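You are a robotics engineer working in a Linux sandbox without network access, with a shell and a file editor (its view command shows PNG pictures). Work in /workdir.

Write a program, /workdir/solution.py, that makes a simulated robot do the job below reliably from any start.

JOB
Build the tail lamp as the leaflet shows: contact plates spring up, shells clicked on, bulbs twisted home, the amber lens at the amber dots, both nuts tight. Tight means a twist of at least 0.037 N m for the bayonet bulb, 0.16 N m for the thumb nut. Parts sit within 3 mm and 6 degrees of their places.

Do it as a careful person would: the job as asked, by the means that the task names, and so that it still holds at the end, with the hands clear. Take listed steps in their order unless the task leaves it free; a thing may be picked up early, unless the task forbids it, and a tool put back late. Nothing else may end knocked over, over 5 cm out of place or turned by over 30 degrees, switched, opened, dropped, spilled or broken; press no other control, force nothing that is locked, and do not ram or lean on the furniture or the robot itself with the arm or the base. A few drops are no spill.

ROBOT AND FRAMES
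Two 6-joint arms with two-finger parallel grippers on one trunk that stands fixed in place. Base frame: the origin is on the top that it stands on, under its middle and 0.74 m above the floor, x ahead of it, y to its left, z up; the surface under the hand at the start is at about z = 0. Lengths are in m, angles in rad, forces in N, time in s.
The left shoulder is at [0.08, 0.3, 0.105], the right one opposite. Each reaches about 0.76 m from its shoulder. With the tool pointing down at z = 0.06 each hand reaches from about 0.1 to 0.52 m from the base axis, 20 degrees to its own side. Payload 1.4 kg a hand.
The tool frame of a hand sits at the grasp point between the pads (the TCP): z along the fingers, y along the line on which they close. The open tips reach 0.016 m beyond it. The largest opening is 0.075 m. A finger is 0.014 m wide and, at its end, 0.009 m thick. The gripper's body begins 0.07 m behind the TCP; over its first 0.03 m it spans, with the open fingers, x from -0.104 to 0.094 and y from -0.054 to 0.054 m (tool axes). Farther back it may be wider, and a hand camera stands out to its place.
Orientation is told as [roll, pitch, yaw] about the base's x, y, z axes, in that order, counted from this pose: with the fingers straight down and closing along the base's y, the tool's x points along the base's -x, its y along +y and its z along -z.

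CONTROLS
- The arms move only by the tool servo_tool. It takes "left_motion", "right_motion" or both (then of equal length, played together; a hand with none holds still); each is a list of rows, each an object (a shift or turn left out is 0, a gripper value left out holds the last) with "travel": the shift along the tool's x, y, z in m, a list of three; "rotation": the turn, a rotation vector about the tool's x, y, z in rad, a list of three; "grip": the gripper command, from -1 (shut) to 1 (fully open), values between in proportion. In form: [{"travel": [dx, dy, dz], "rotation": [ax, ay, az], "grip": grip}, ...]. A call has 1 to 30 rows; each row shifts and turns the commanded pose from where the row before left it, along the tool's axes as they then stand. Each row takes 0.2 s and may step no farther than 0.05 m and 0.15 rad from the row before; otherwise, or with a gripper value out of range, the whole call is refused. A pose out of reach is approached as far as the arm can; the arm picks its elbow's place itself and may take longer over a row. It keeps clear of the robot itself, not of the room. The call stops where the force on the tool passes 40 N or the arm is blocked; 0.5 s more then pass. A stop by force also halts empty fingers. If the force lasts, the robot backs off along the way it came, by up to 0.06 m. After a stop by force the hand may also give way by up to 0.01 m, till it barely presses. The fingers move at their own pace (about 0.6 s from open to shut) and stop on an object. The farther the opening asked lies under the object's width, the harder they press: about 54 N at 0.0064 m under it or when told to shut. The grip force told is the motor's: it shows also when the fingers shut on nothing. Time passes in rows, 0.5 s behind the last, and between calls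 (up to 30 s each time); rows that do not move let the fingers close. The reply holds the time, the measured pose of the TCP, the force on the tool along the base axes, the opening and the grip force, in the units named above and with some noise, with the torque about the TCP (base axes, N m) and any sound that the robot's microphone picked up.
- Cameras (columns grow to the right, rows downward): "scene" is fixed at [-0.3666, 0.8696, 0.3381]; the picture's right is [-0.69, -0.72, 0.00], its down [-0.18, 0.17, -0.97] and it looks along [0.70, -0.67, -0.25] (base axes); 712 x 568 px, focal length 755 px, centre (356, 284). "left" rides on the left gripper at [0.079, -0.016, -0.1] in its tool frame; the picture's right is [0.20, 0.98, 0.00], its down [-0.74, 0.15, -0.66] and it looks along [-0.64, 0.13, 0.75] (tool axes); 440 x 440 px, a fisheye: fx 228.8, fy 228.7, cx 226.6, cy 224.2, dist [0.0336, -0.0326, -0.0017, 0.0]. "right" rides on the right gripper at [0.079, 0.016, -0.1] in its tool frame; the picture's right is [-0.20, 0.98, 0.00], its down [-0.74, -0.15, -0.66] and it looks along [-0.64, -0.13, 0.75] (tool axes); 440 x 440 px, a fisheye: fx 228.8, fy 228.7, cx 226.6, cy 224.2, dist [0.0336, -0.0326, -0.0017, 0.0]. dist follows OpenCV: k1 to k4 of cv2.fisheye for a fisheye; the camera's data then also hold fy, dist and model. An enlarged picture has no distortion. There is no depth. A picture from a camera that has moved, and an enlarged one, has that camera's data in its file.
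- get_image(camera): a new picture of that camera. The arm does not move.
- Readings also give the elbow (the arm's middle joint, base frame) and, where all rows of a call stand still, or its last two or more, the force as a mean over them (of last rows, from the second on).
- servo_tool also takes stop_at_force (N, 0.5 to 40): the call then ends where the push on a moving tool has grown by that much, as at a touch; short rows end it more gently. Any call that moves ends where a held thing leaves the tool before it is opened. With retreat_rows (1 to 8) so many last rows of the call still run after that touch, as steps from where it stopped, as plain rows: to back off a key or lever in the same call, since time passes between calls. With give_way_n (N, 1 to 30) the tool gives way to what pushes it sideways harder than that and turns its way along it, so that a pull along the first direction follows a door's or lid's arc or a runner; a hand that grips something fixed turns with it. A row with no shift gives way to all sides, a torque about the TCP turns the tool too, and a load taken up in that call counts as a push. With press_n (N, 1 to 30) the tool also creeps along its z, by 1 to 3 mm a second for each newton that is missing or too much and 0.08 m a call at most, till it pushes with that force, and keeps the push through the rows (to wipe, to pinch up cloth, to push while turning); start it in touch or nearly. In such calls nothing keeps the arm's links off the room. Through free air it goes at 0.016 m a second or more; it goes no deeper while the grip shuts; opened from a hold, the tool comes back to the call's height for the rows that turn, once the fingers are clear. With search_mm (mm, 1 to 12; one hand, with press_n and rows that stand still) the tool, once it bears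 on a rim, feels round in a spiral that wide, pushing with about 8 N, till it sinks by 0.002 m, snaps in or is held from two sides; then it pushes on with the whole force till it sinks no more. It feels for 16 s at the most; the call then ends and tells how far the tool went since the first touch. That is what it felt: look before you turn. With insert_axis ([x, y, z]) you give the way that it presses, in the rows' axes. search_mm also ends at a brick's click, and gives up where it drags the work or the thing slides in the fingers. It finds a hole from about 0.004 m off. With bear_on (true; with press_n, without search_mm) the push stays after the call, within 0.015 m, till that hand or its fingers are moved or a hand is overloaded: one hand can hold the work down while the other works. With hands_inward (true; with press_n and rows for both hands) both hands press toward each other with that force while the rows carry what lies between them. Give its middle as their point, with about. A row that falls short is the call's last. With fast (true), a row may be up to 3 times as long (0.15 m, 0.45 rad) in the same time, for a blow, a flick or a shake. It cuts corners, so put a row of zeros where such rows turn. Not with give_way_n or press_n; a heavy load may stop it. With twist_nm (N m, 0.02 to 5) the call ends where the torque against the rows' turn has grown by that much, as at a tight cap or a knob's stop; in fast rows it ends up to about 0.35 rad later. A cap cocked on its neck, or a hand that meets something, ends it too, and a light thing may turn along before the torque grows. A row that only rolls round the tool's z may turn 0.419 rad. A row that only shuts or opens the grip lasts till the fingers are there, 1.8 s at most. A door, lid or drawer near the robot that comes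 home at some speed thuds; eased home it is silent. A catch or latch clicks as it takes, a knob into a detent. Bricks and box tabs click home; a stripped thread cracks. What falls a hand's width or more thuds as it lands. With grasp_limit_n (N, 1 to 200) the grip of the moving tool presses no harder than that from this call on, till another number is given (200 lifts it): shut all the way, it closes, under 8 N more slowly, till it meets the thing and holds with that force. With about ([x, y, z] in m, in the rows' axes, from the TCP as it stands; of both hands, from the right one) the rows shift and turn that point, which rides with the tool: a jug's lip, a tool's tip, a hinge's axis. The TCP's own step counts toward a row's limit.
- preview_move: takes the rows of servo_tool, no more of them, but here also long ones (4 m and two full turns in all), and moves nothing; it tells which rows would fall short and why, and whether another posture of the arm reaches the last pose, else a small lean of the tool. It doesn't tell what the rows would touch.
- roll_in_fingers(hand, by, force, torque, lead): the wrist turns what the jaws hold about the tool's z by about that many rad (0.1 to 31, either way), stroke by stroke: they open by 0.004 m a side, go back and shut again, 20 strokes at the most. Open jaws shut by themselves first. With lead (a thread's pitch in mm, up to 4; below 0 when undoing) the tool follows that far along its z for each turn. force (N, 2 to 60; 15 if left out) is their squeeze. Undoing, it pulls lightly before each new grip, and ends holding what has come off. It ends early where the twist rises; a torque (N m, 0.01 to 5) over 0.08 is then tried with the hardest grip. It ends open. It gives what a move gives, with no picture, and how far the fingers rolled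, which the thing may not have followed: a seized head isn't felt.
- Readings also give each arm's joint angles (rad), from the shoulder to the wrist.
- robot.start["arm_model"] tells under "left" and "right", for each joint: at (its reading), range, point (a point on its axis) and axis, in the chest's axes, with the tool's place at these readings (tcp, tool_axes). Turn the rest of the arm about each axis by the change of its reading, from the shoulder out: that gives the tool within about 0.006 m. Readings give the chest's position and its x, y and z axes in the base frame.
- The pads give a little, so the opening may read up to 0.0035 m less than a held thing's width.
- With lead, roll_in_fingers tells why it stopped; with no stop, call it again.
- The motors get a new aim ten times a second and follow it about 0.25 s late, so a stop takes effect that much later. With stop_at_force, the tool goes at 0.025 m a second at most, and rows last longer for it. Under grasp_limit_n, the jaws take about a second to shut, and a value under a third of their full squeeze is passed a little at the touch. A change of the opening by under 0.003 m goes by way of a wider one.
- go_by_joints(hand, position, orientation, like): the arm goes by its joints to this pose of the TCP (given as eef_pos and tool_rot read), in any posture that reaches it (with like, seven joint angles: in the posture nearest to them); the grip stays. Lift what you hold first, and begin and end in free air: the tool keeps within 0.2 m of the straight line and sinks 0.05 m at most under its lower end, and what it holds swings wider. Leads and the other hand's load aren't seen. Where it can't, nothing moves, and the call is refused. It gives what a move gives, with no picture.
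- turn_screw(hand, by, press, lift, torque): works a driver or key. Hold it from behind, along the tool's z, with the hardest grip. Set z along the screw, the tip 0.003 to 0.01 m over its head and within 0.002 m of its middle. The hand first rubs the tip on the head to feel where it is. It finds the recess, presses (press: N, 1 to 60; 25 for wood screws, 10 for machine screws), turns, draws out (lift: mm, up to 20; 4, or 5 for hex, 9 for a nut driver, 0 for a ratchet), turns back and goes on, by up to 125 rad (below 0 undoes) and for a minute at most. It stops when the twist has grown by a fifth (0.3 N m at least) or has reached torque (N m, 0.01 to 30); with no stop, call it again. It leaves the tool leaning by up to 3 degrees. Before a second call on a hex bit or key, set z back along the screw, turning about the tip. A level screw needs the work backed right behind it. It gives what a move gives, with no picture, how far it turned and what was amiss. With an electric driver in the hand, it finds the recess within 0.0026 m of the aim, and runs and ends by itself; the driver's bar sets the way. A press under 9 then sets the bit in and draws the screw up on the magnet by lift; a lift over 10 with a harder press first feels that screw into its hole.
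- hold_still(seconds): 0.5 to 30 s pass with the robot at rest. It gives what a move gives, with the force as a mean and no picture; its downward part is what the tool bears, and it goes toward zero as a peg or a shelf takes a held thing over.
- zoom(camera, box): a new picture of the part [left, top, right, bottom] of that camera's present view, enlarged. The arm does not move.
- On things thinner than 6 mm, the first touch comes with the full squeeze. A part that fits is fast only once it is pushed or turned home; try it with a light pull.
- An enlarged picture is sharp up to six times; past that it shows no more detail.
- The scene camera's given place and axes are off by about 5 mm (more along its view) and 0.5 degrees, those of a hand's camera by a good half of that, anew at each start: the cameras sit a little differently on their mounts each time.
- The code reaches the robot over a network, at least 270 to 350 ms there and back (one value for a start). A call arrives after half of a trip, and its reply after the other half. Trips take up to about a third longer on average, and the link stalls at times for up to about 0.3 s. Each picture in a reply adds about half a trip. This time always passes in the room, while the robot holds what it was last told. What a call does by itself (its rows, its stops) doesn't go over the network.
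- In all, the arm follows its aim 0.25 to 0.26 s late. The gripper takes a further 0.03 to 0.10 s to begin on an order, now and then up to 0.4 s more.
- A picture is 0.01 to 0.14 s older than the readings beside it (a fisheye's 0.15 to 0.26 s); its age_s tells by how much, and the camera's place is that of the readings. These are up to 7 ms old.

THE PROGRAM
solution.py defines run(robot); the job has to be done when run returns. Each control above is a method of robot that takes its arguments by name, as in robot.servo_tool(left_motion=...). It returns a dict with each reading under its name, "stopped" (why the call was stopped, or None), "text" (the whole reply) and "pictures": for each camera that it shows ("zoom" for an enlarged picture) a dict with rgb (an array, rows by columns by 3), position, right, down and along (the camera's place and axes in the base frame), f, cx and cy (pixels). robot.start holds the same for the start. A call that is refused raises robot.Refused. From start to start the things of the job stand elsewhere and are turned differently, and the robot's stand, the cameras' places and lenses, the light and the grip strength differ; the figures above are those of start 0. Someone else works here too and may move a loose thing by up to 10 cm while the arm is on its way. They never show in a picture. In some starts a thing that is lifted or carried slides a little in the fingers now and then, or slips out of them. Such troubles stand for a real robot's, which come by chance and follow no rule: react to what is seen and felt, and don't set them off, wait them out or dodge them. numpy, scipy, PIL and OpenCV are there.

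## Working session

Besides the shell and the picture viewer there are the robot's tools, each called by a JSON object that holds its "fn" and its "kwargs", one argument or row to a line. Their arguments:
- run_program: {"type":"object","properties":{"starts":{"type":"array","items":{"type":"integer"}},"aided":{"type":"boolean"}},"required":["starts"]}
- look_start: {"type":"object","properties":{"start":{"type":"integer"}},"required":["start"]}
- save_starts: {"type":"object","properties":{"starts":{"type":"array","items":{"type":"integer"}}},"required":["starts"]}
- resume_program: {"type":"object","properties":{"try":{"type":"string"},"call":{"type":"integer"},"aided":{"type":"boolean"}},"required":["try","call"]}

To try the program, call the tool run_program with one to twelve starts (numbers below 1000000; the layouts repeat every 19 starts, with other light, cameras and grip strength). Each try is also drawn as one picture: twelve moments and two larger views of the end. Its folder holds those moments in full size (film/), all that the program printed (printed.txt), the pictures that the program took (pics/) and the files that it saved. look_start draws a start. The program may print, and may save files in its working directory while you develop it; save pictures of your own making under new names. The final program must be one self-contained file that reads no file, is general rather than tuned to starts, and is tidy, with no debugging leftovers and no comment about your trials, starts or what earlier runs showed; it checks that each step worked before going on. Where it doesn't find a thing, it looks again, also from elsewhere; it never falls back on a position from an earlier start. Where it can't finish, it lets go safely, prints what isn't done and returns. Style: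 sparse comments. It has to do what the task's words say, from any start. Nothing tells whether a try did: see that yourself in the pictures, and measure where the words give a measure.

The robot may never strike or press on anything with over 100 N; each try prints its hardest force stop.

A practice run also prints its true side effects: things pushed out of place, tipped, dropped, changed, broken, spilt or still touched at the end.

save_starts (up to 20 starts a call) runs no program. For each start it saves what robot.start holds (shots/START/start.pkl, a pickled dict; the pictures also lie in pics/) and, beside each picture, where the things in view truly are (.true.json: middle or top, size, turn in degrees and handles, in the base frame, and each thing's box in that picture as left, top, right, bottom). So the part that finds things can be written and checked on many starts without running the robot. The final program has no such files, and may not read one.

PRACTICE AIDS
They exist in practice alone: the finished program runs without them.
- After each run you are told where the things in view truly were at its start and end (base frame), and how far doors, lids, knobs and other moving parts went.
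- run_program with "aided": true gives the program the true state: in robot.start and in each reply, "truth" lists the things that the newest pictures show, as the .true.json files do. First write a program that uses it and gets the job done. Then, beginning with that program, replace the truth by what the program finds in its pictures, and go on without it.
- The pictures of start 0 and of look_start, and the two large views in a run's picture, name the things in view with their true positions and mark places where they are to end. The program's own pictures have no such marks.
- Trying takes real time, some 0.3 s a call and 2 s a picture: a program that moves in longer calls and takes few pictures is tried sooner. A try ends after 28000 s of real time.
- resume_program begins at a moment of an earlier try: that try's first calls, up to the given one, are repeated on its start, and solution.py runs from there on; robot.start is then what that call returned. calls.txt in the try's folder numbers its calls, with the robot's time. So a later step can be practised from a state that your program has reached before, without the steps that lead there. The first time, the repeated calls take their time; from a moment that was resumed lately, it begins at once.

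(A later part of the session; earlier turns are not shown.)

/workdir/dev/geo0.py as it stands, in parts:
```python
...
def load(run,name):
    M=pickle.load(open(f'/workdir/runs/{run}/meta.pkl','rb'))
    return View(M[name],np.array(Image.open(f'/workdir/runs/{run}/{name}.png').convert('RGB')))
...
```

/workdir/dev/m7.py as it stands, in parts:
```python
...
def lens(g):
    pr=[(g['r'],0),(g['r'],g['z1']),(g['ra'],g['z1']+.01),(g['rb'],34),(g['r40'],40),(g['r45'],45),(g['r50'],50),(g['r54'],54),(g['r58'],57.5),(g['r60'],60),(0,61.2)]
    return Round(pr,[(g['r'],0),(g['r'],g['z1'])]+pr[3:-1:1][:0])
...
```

View /tmp/a.png

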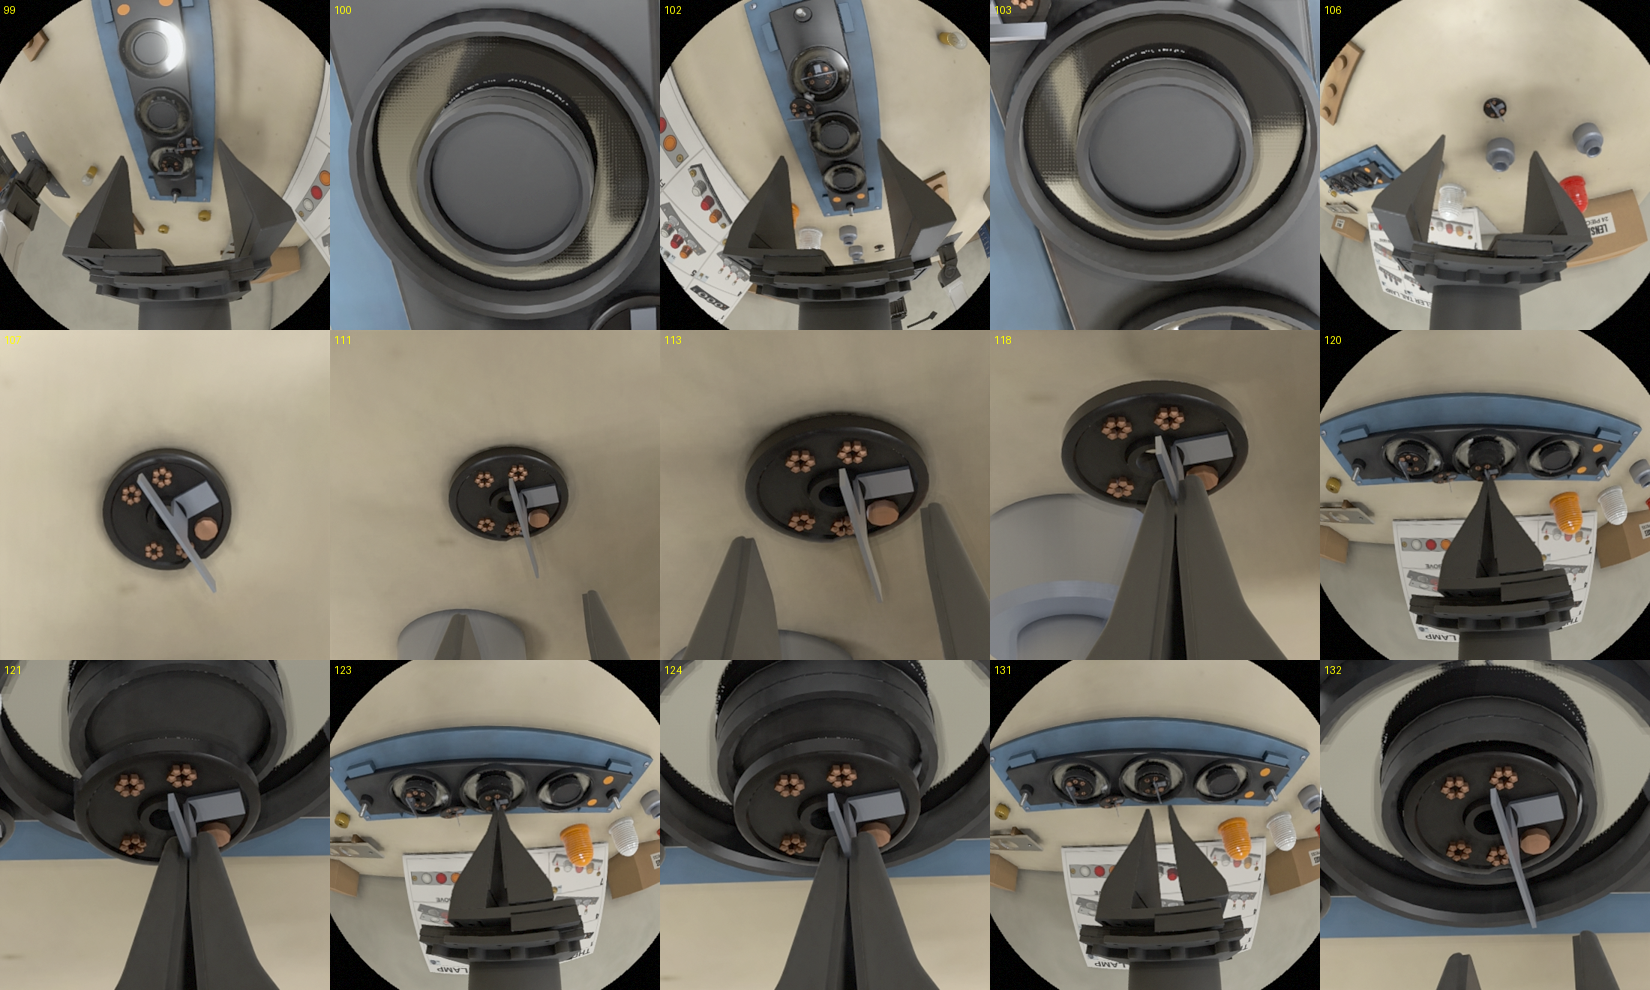

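View /workdir/runs/043_start145/film.png

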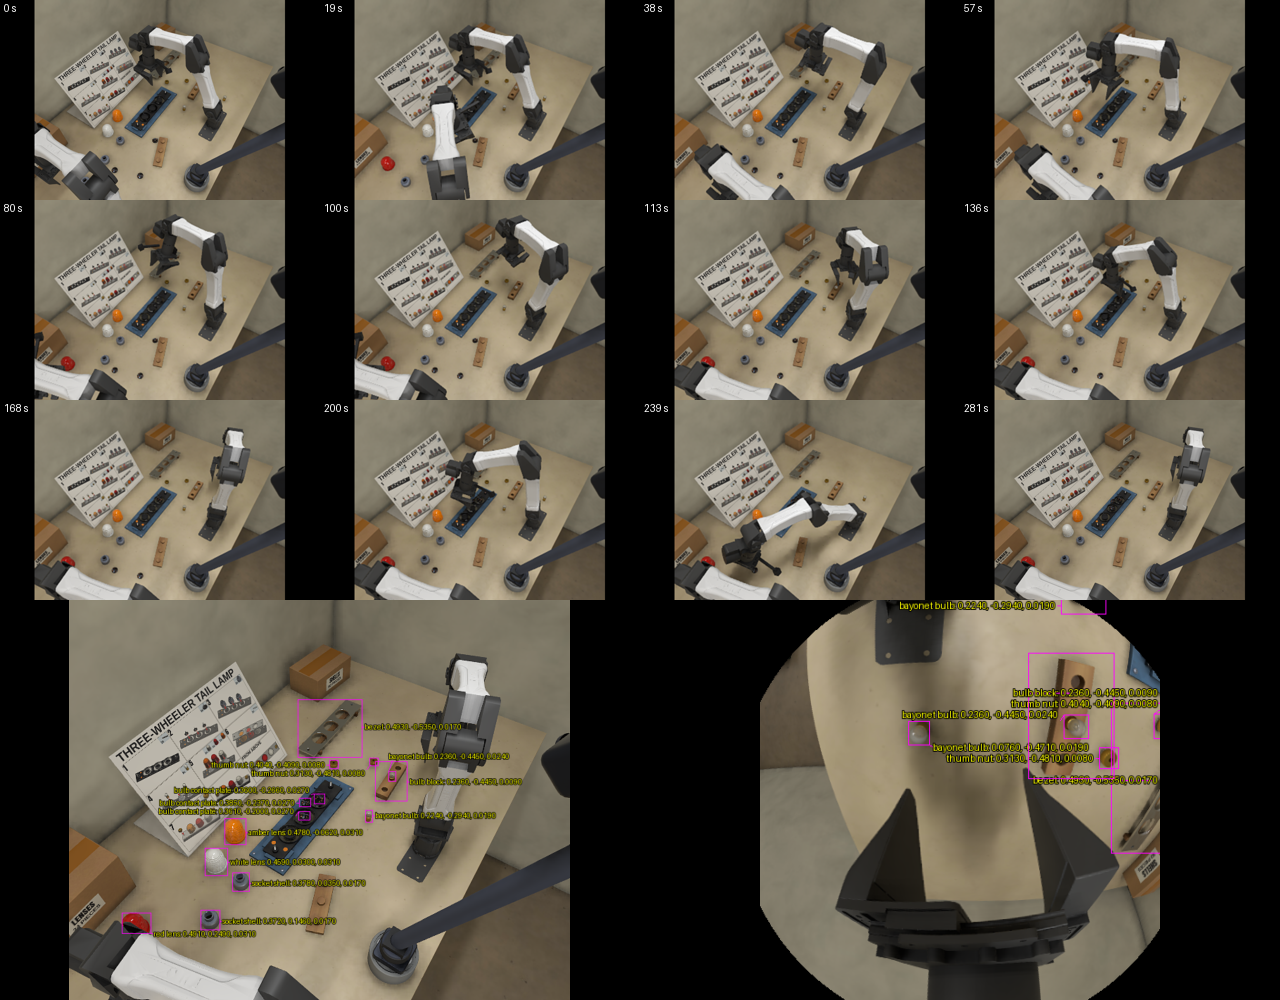

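```bash
cd /workdir; sed -n 78,97p runs/043_start145/calls.txt | tr '\n' ';'; echo; cat > dev/v2.py <<'EOF'
from PIL import Image, ImageDraw
import glob, json, numpy as np
def pics(run):
    calls=[int(l.split()[0]) for l in open(run+'/calls.txt') if l.split()[-1] in('zoom','get_image')]
    fs=sorted(glob.glob(run+'/pics/*.png'),key=lambda x:int(x.split('/')[-1].split('_')[0]))
    return list(zip(calls,fs[-len(calls):]))
def tile(sel,cols,out,s=330):
    W=Image.new('RGB',(cols*s,-(-len(sel)//cols)*s))
    for i,(n,f,*box) in enumerate(sel):
        im=Image.open(f).convert('RGB')
        if box: im=im.crop(box[0])
        im=im.resize((s,s),Image.LANCZOS).point(lambda v:255*(v/255)**.7);ImageDraw.Draw(im).text((4,4),str(n),fill=(255,255,0));W.paste(im,(i%cols*s,i//cols*s))
    W.save(out)
tile([p for p in pics('runs/043_start145') if p[0]<98][-10:],5,'/tmp/a.png',300)
LAMP={133:(.36,.1),134:(.36,.15),135:(.36,-.3),136:(.26,.15),140:(.31,-.25),151:(.36,-.2)}
rows=[[],[]]
for st,xy in LAMP.items():
    shell=lens=None
    for n,f in pics(f'runs/043_start{st}'):
        if 'zoom' in f or n<60: continue
        p=json.load(open(f[:-4]+'.json'))['position']
        if abs(p[0]-xy[0])>.13 or abs(p[1]-xy[1])>.17: continue
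        r,g,b=np.array(Image.open(f).convert('RGB'))[165:195,215:240].reshape(-1,3).mean(0)
        if shell is None and 1.08*r<b<1.6*r and r>55: shell=(f'{st} {n}',f,(60,20,390,350))
        if lens is None and r>2.2*b and g>1.3*b and r>120 and n>300: lens=(f'{st} {n}',f,(60,20,390,350))
    print(st,shell and shell[0],lens and lens[0])
    rows[0]+=[shell]*bool(shell);rows[1]+=[lens]*bool(lens)
tile(rows[0]+rows[1],4,'/tmp/b.png',480)
EOF
python3 dev/v2.py
```

```text
78 167.6 s servo_tool;79 168.9 s servo_tool;80 175.9 s servo_tool;81 176.3 s zoom;82 178.2 s servo_tool;83 178.6 s zoom;84 180.8 s servo_tool;85 182.1 s servo_tool;86 184.2 s servo_tool;87 184.6 s zoom;88 189.4 s servo_tool;89 190.5 s go_by_joints;90 191.0 s zoom;91 192.3 s zoom;92 194.6 s servo_tool;93 196.1 s servo_tool;94 198.4 s servo_tool;95 199.9 s servo_tool;96 200.3 s get_image;97 200.9 s zoom;
133 133 183 133 414
134 None 134 420
135 135 145 135 323
136 136 144 136 345
140 140 149 140 332
151 None 151 359
```

View /tmp/a.png

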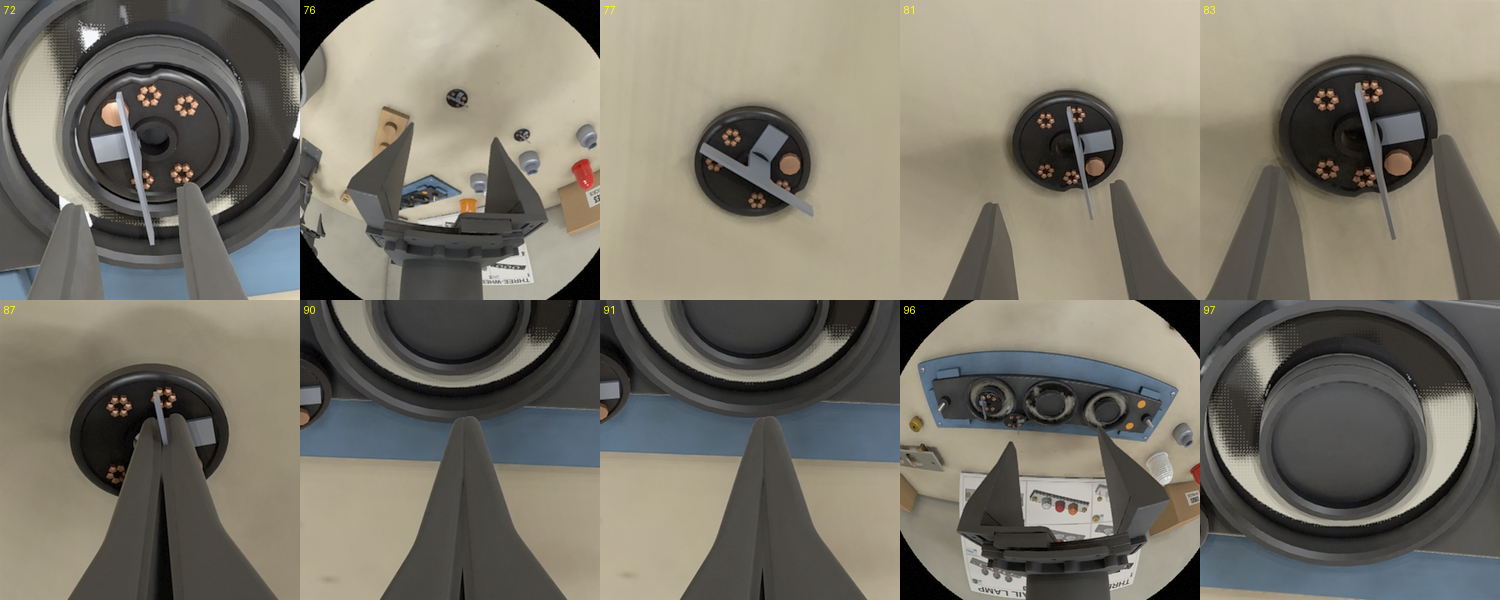

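View /tmp/b.png

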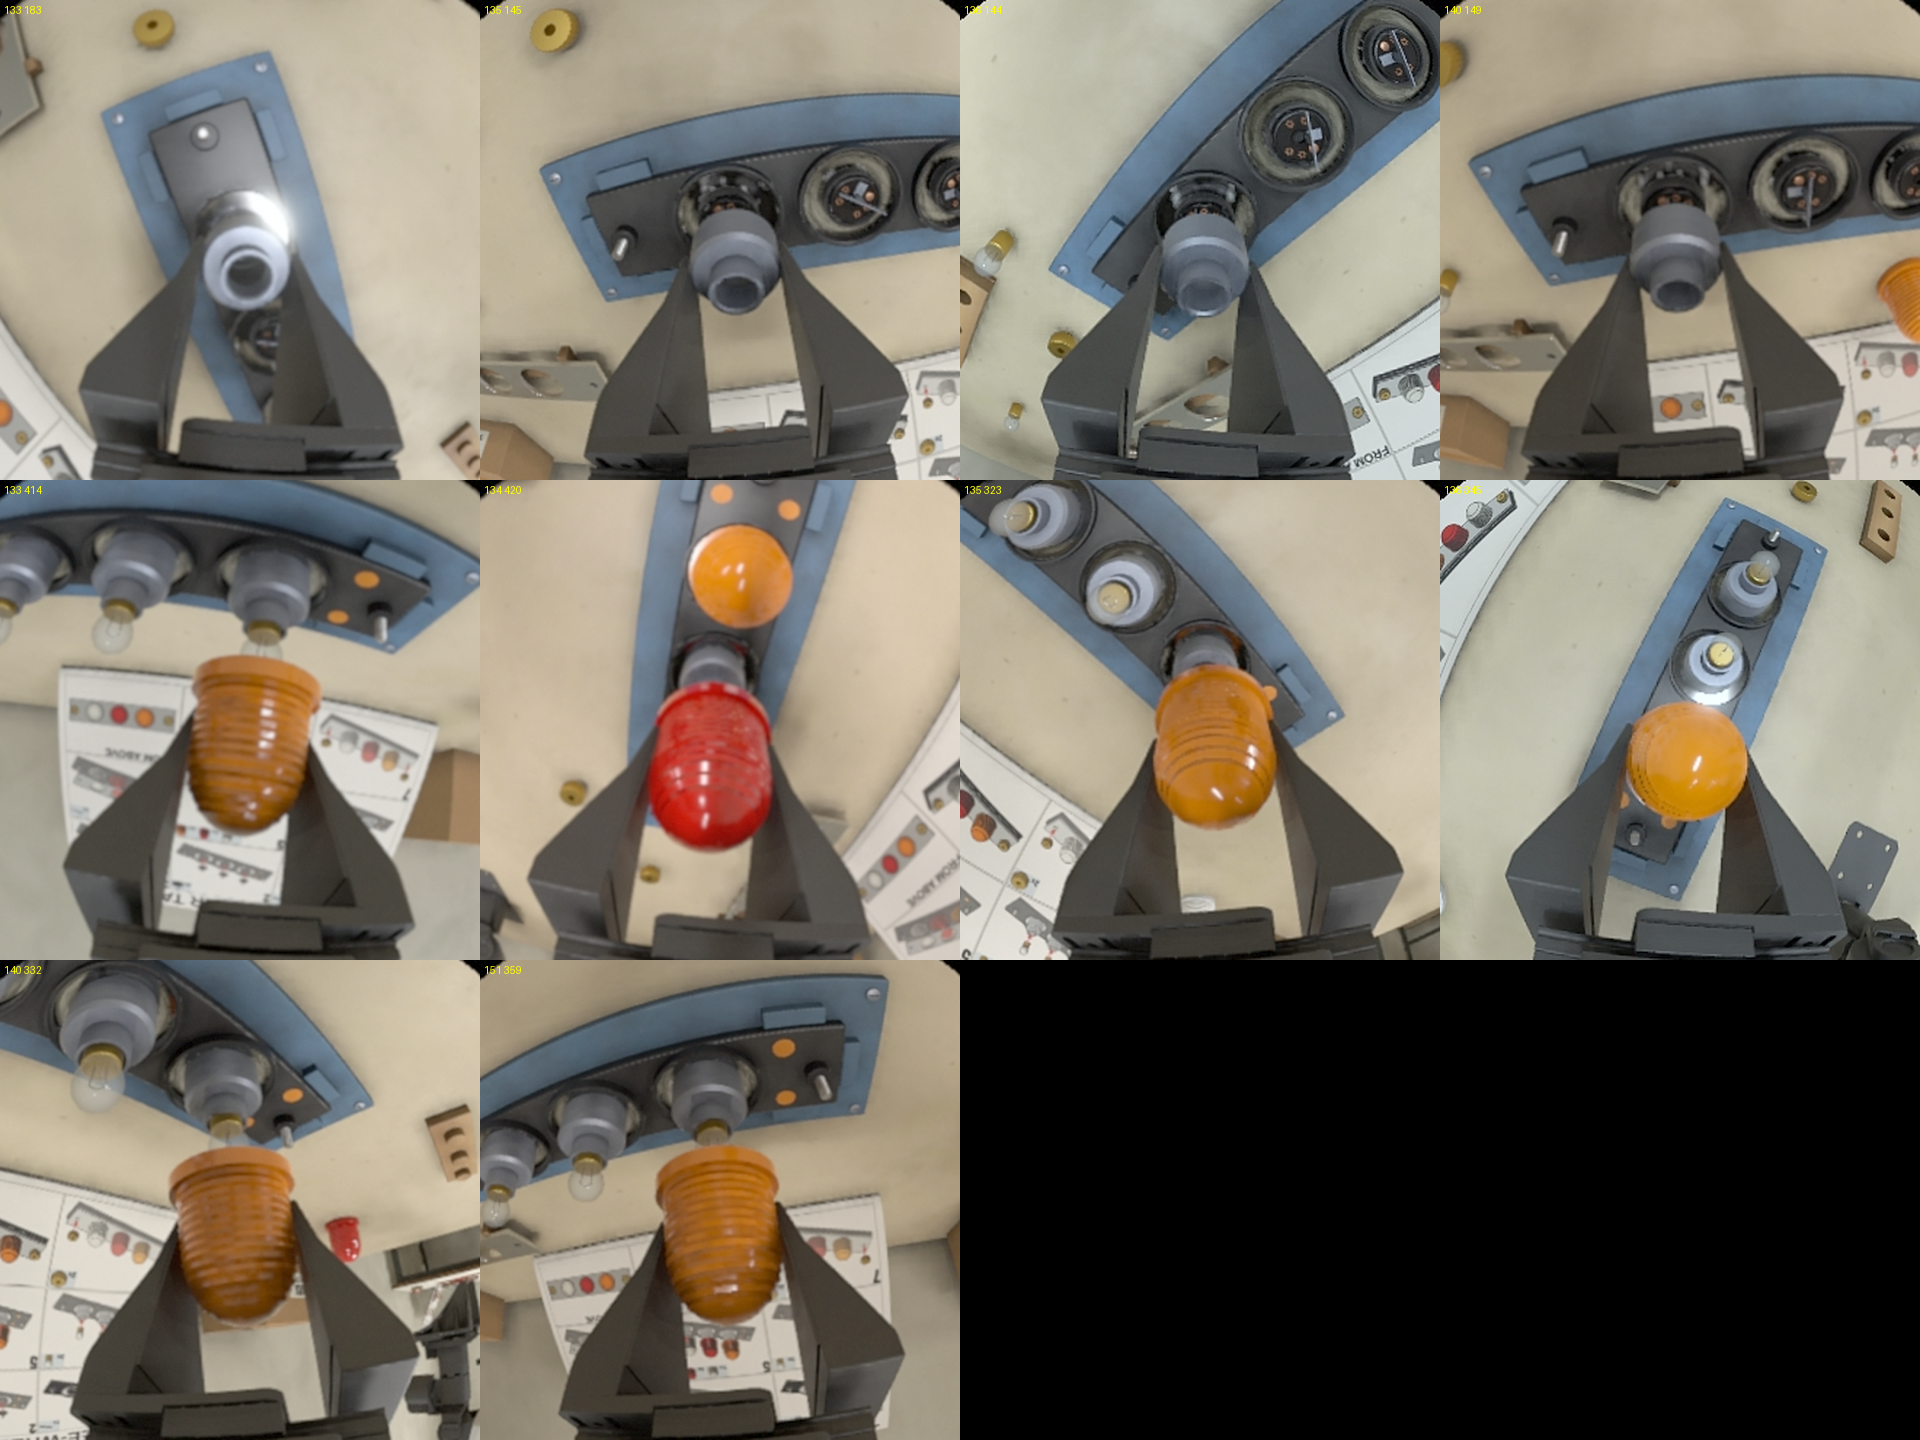

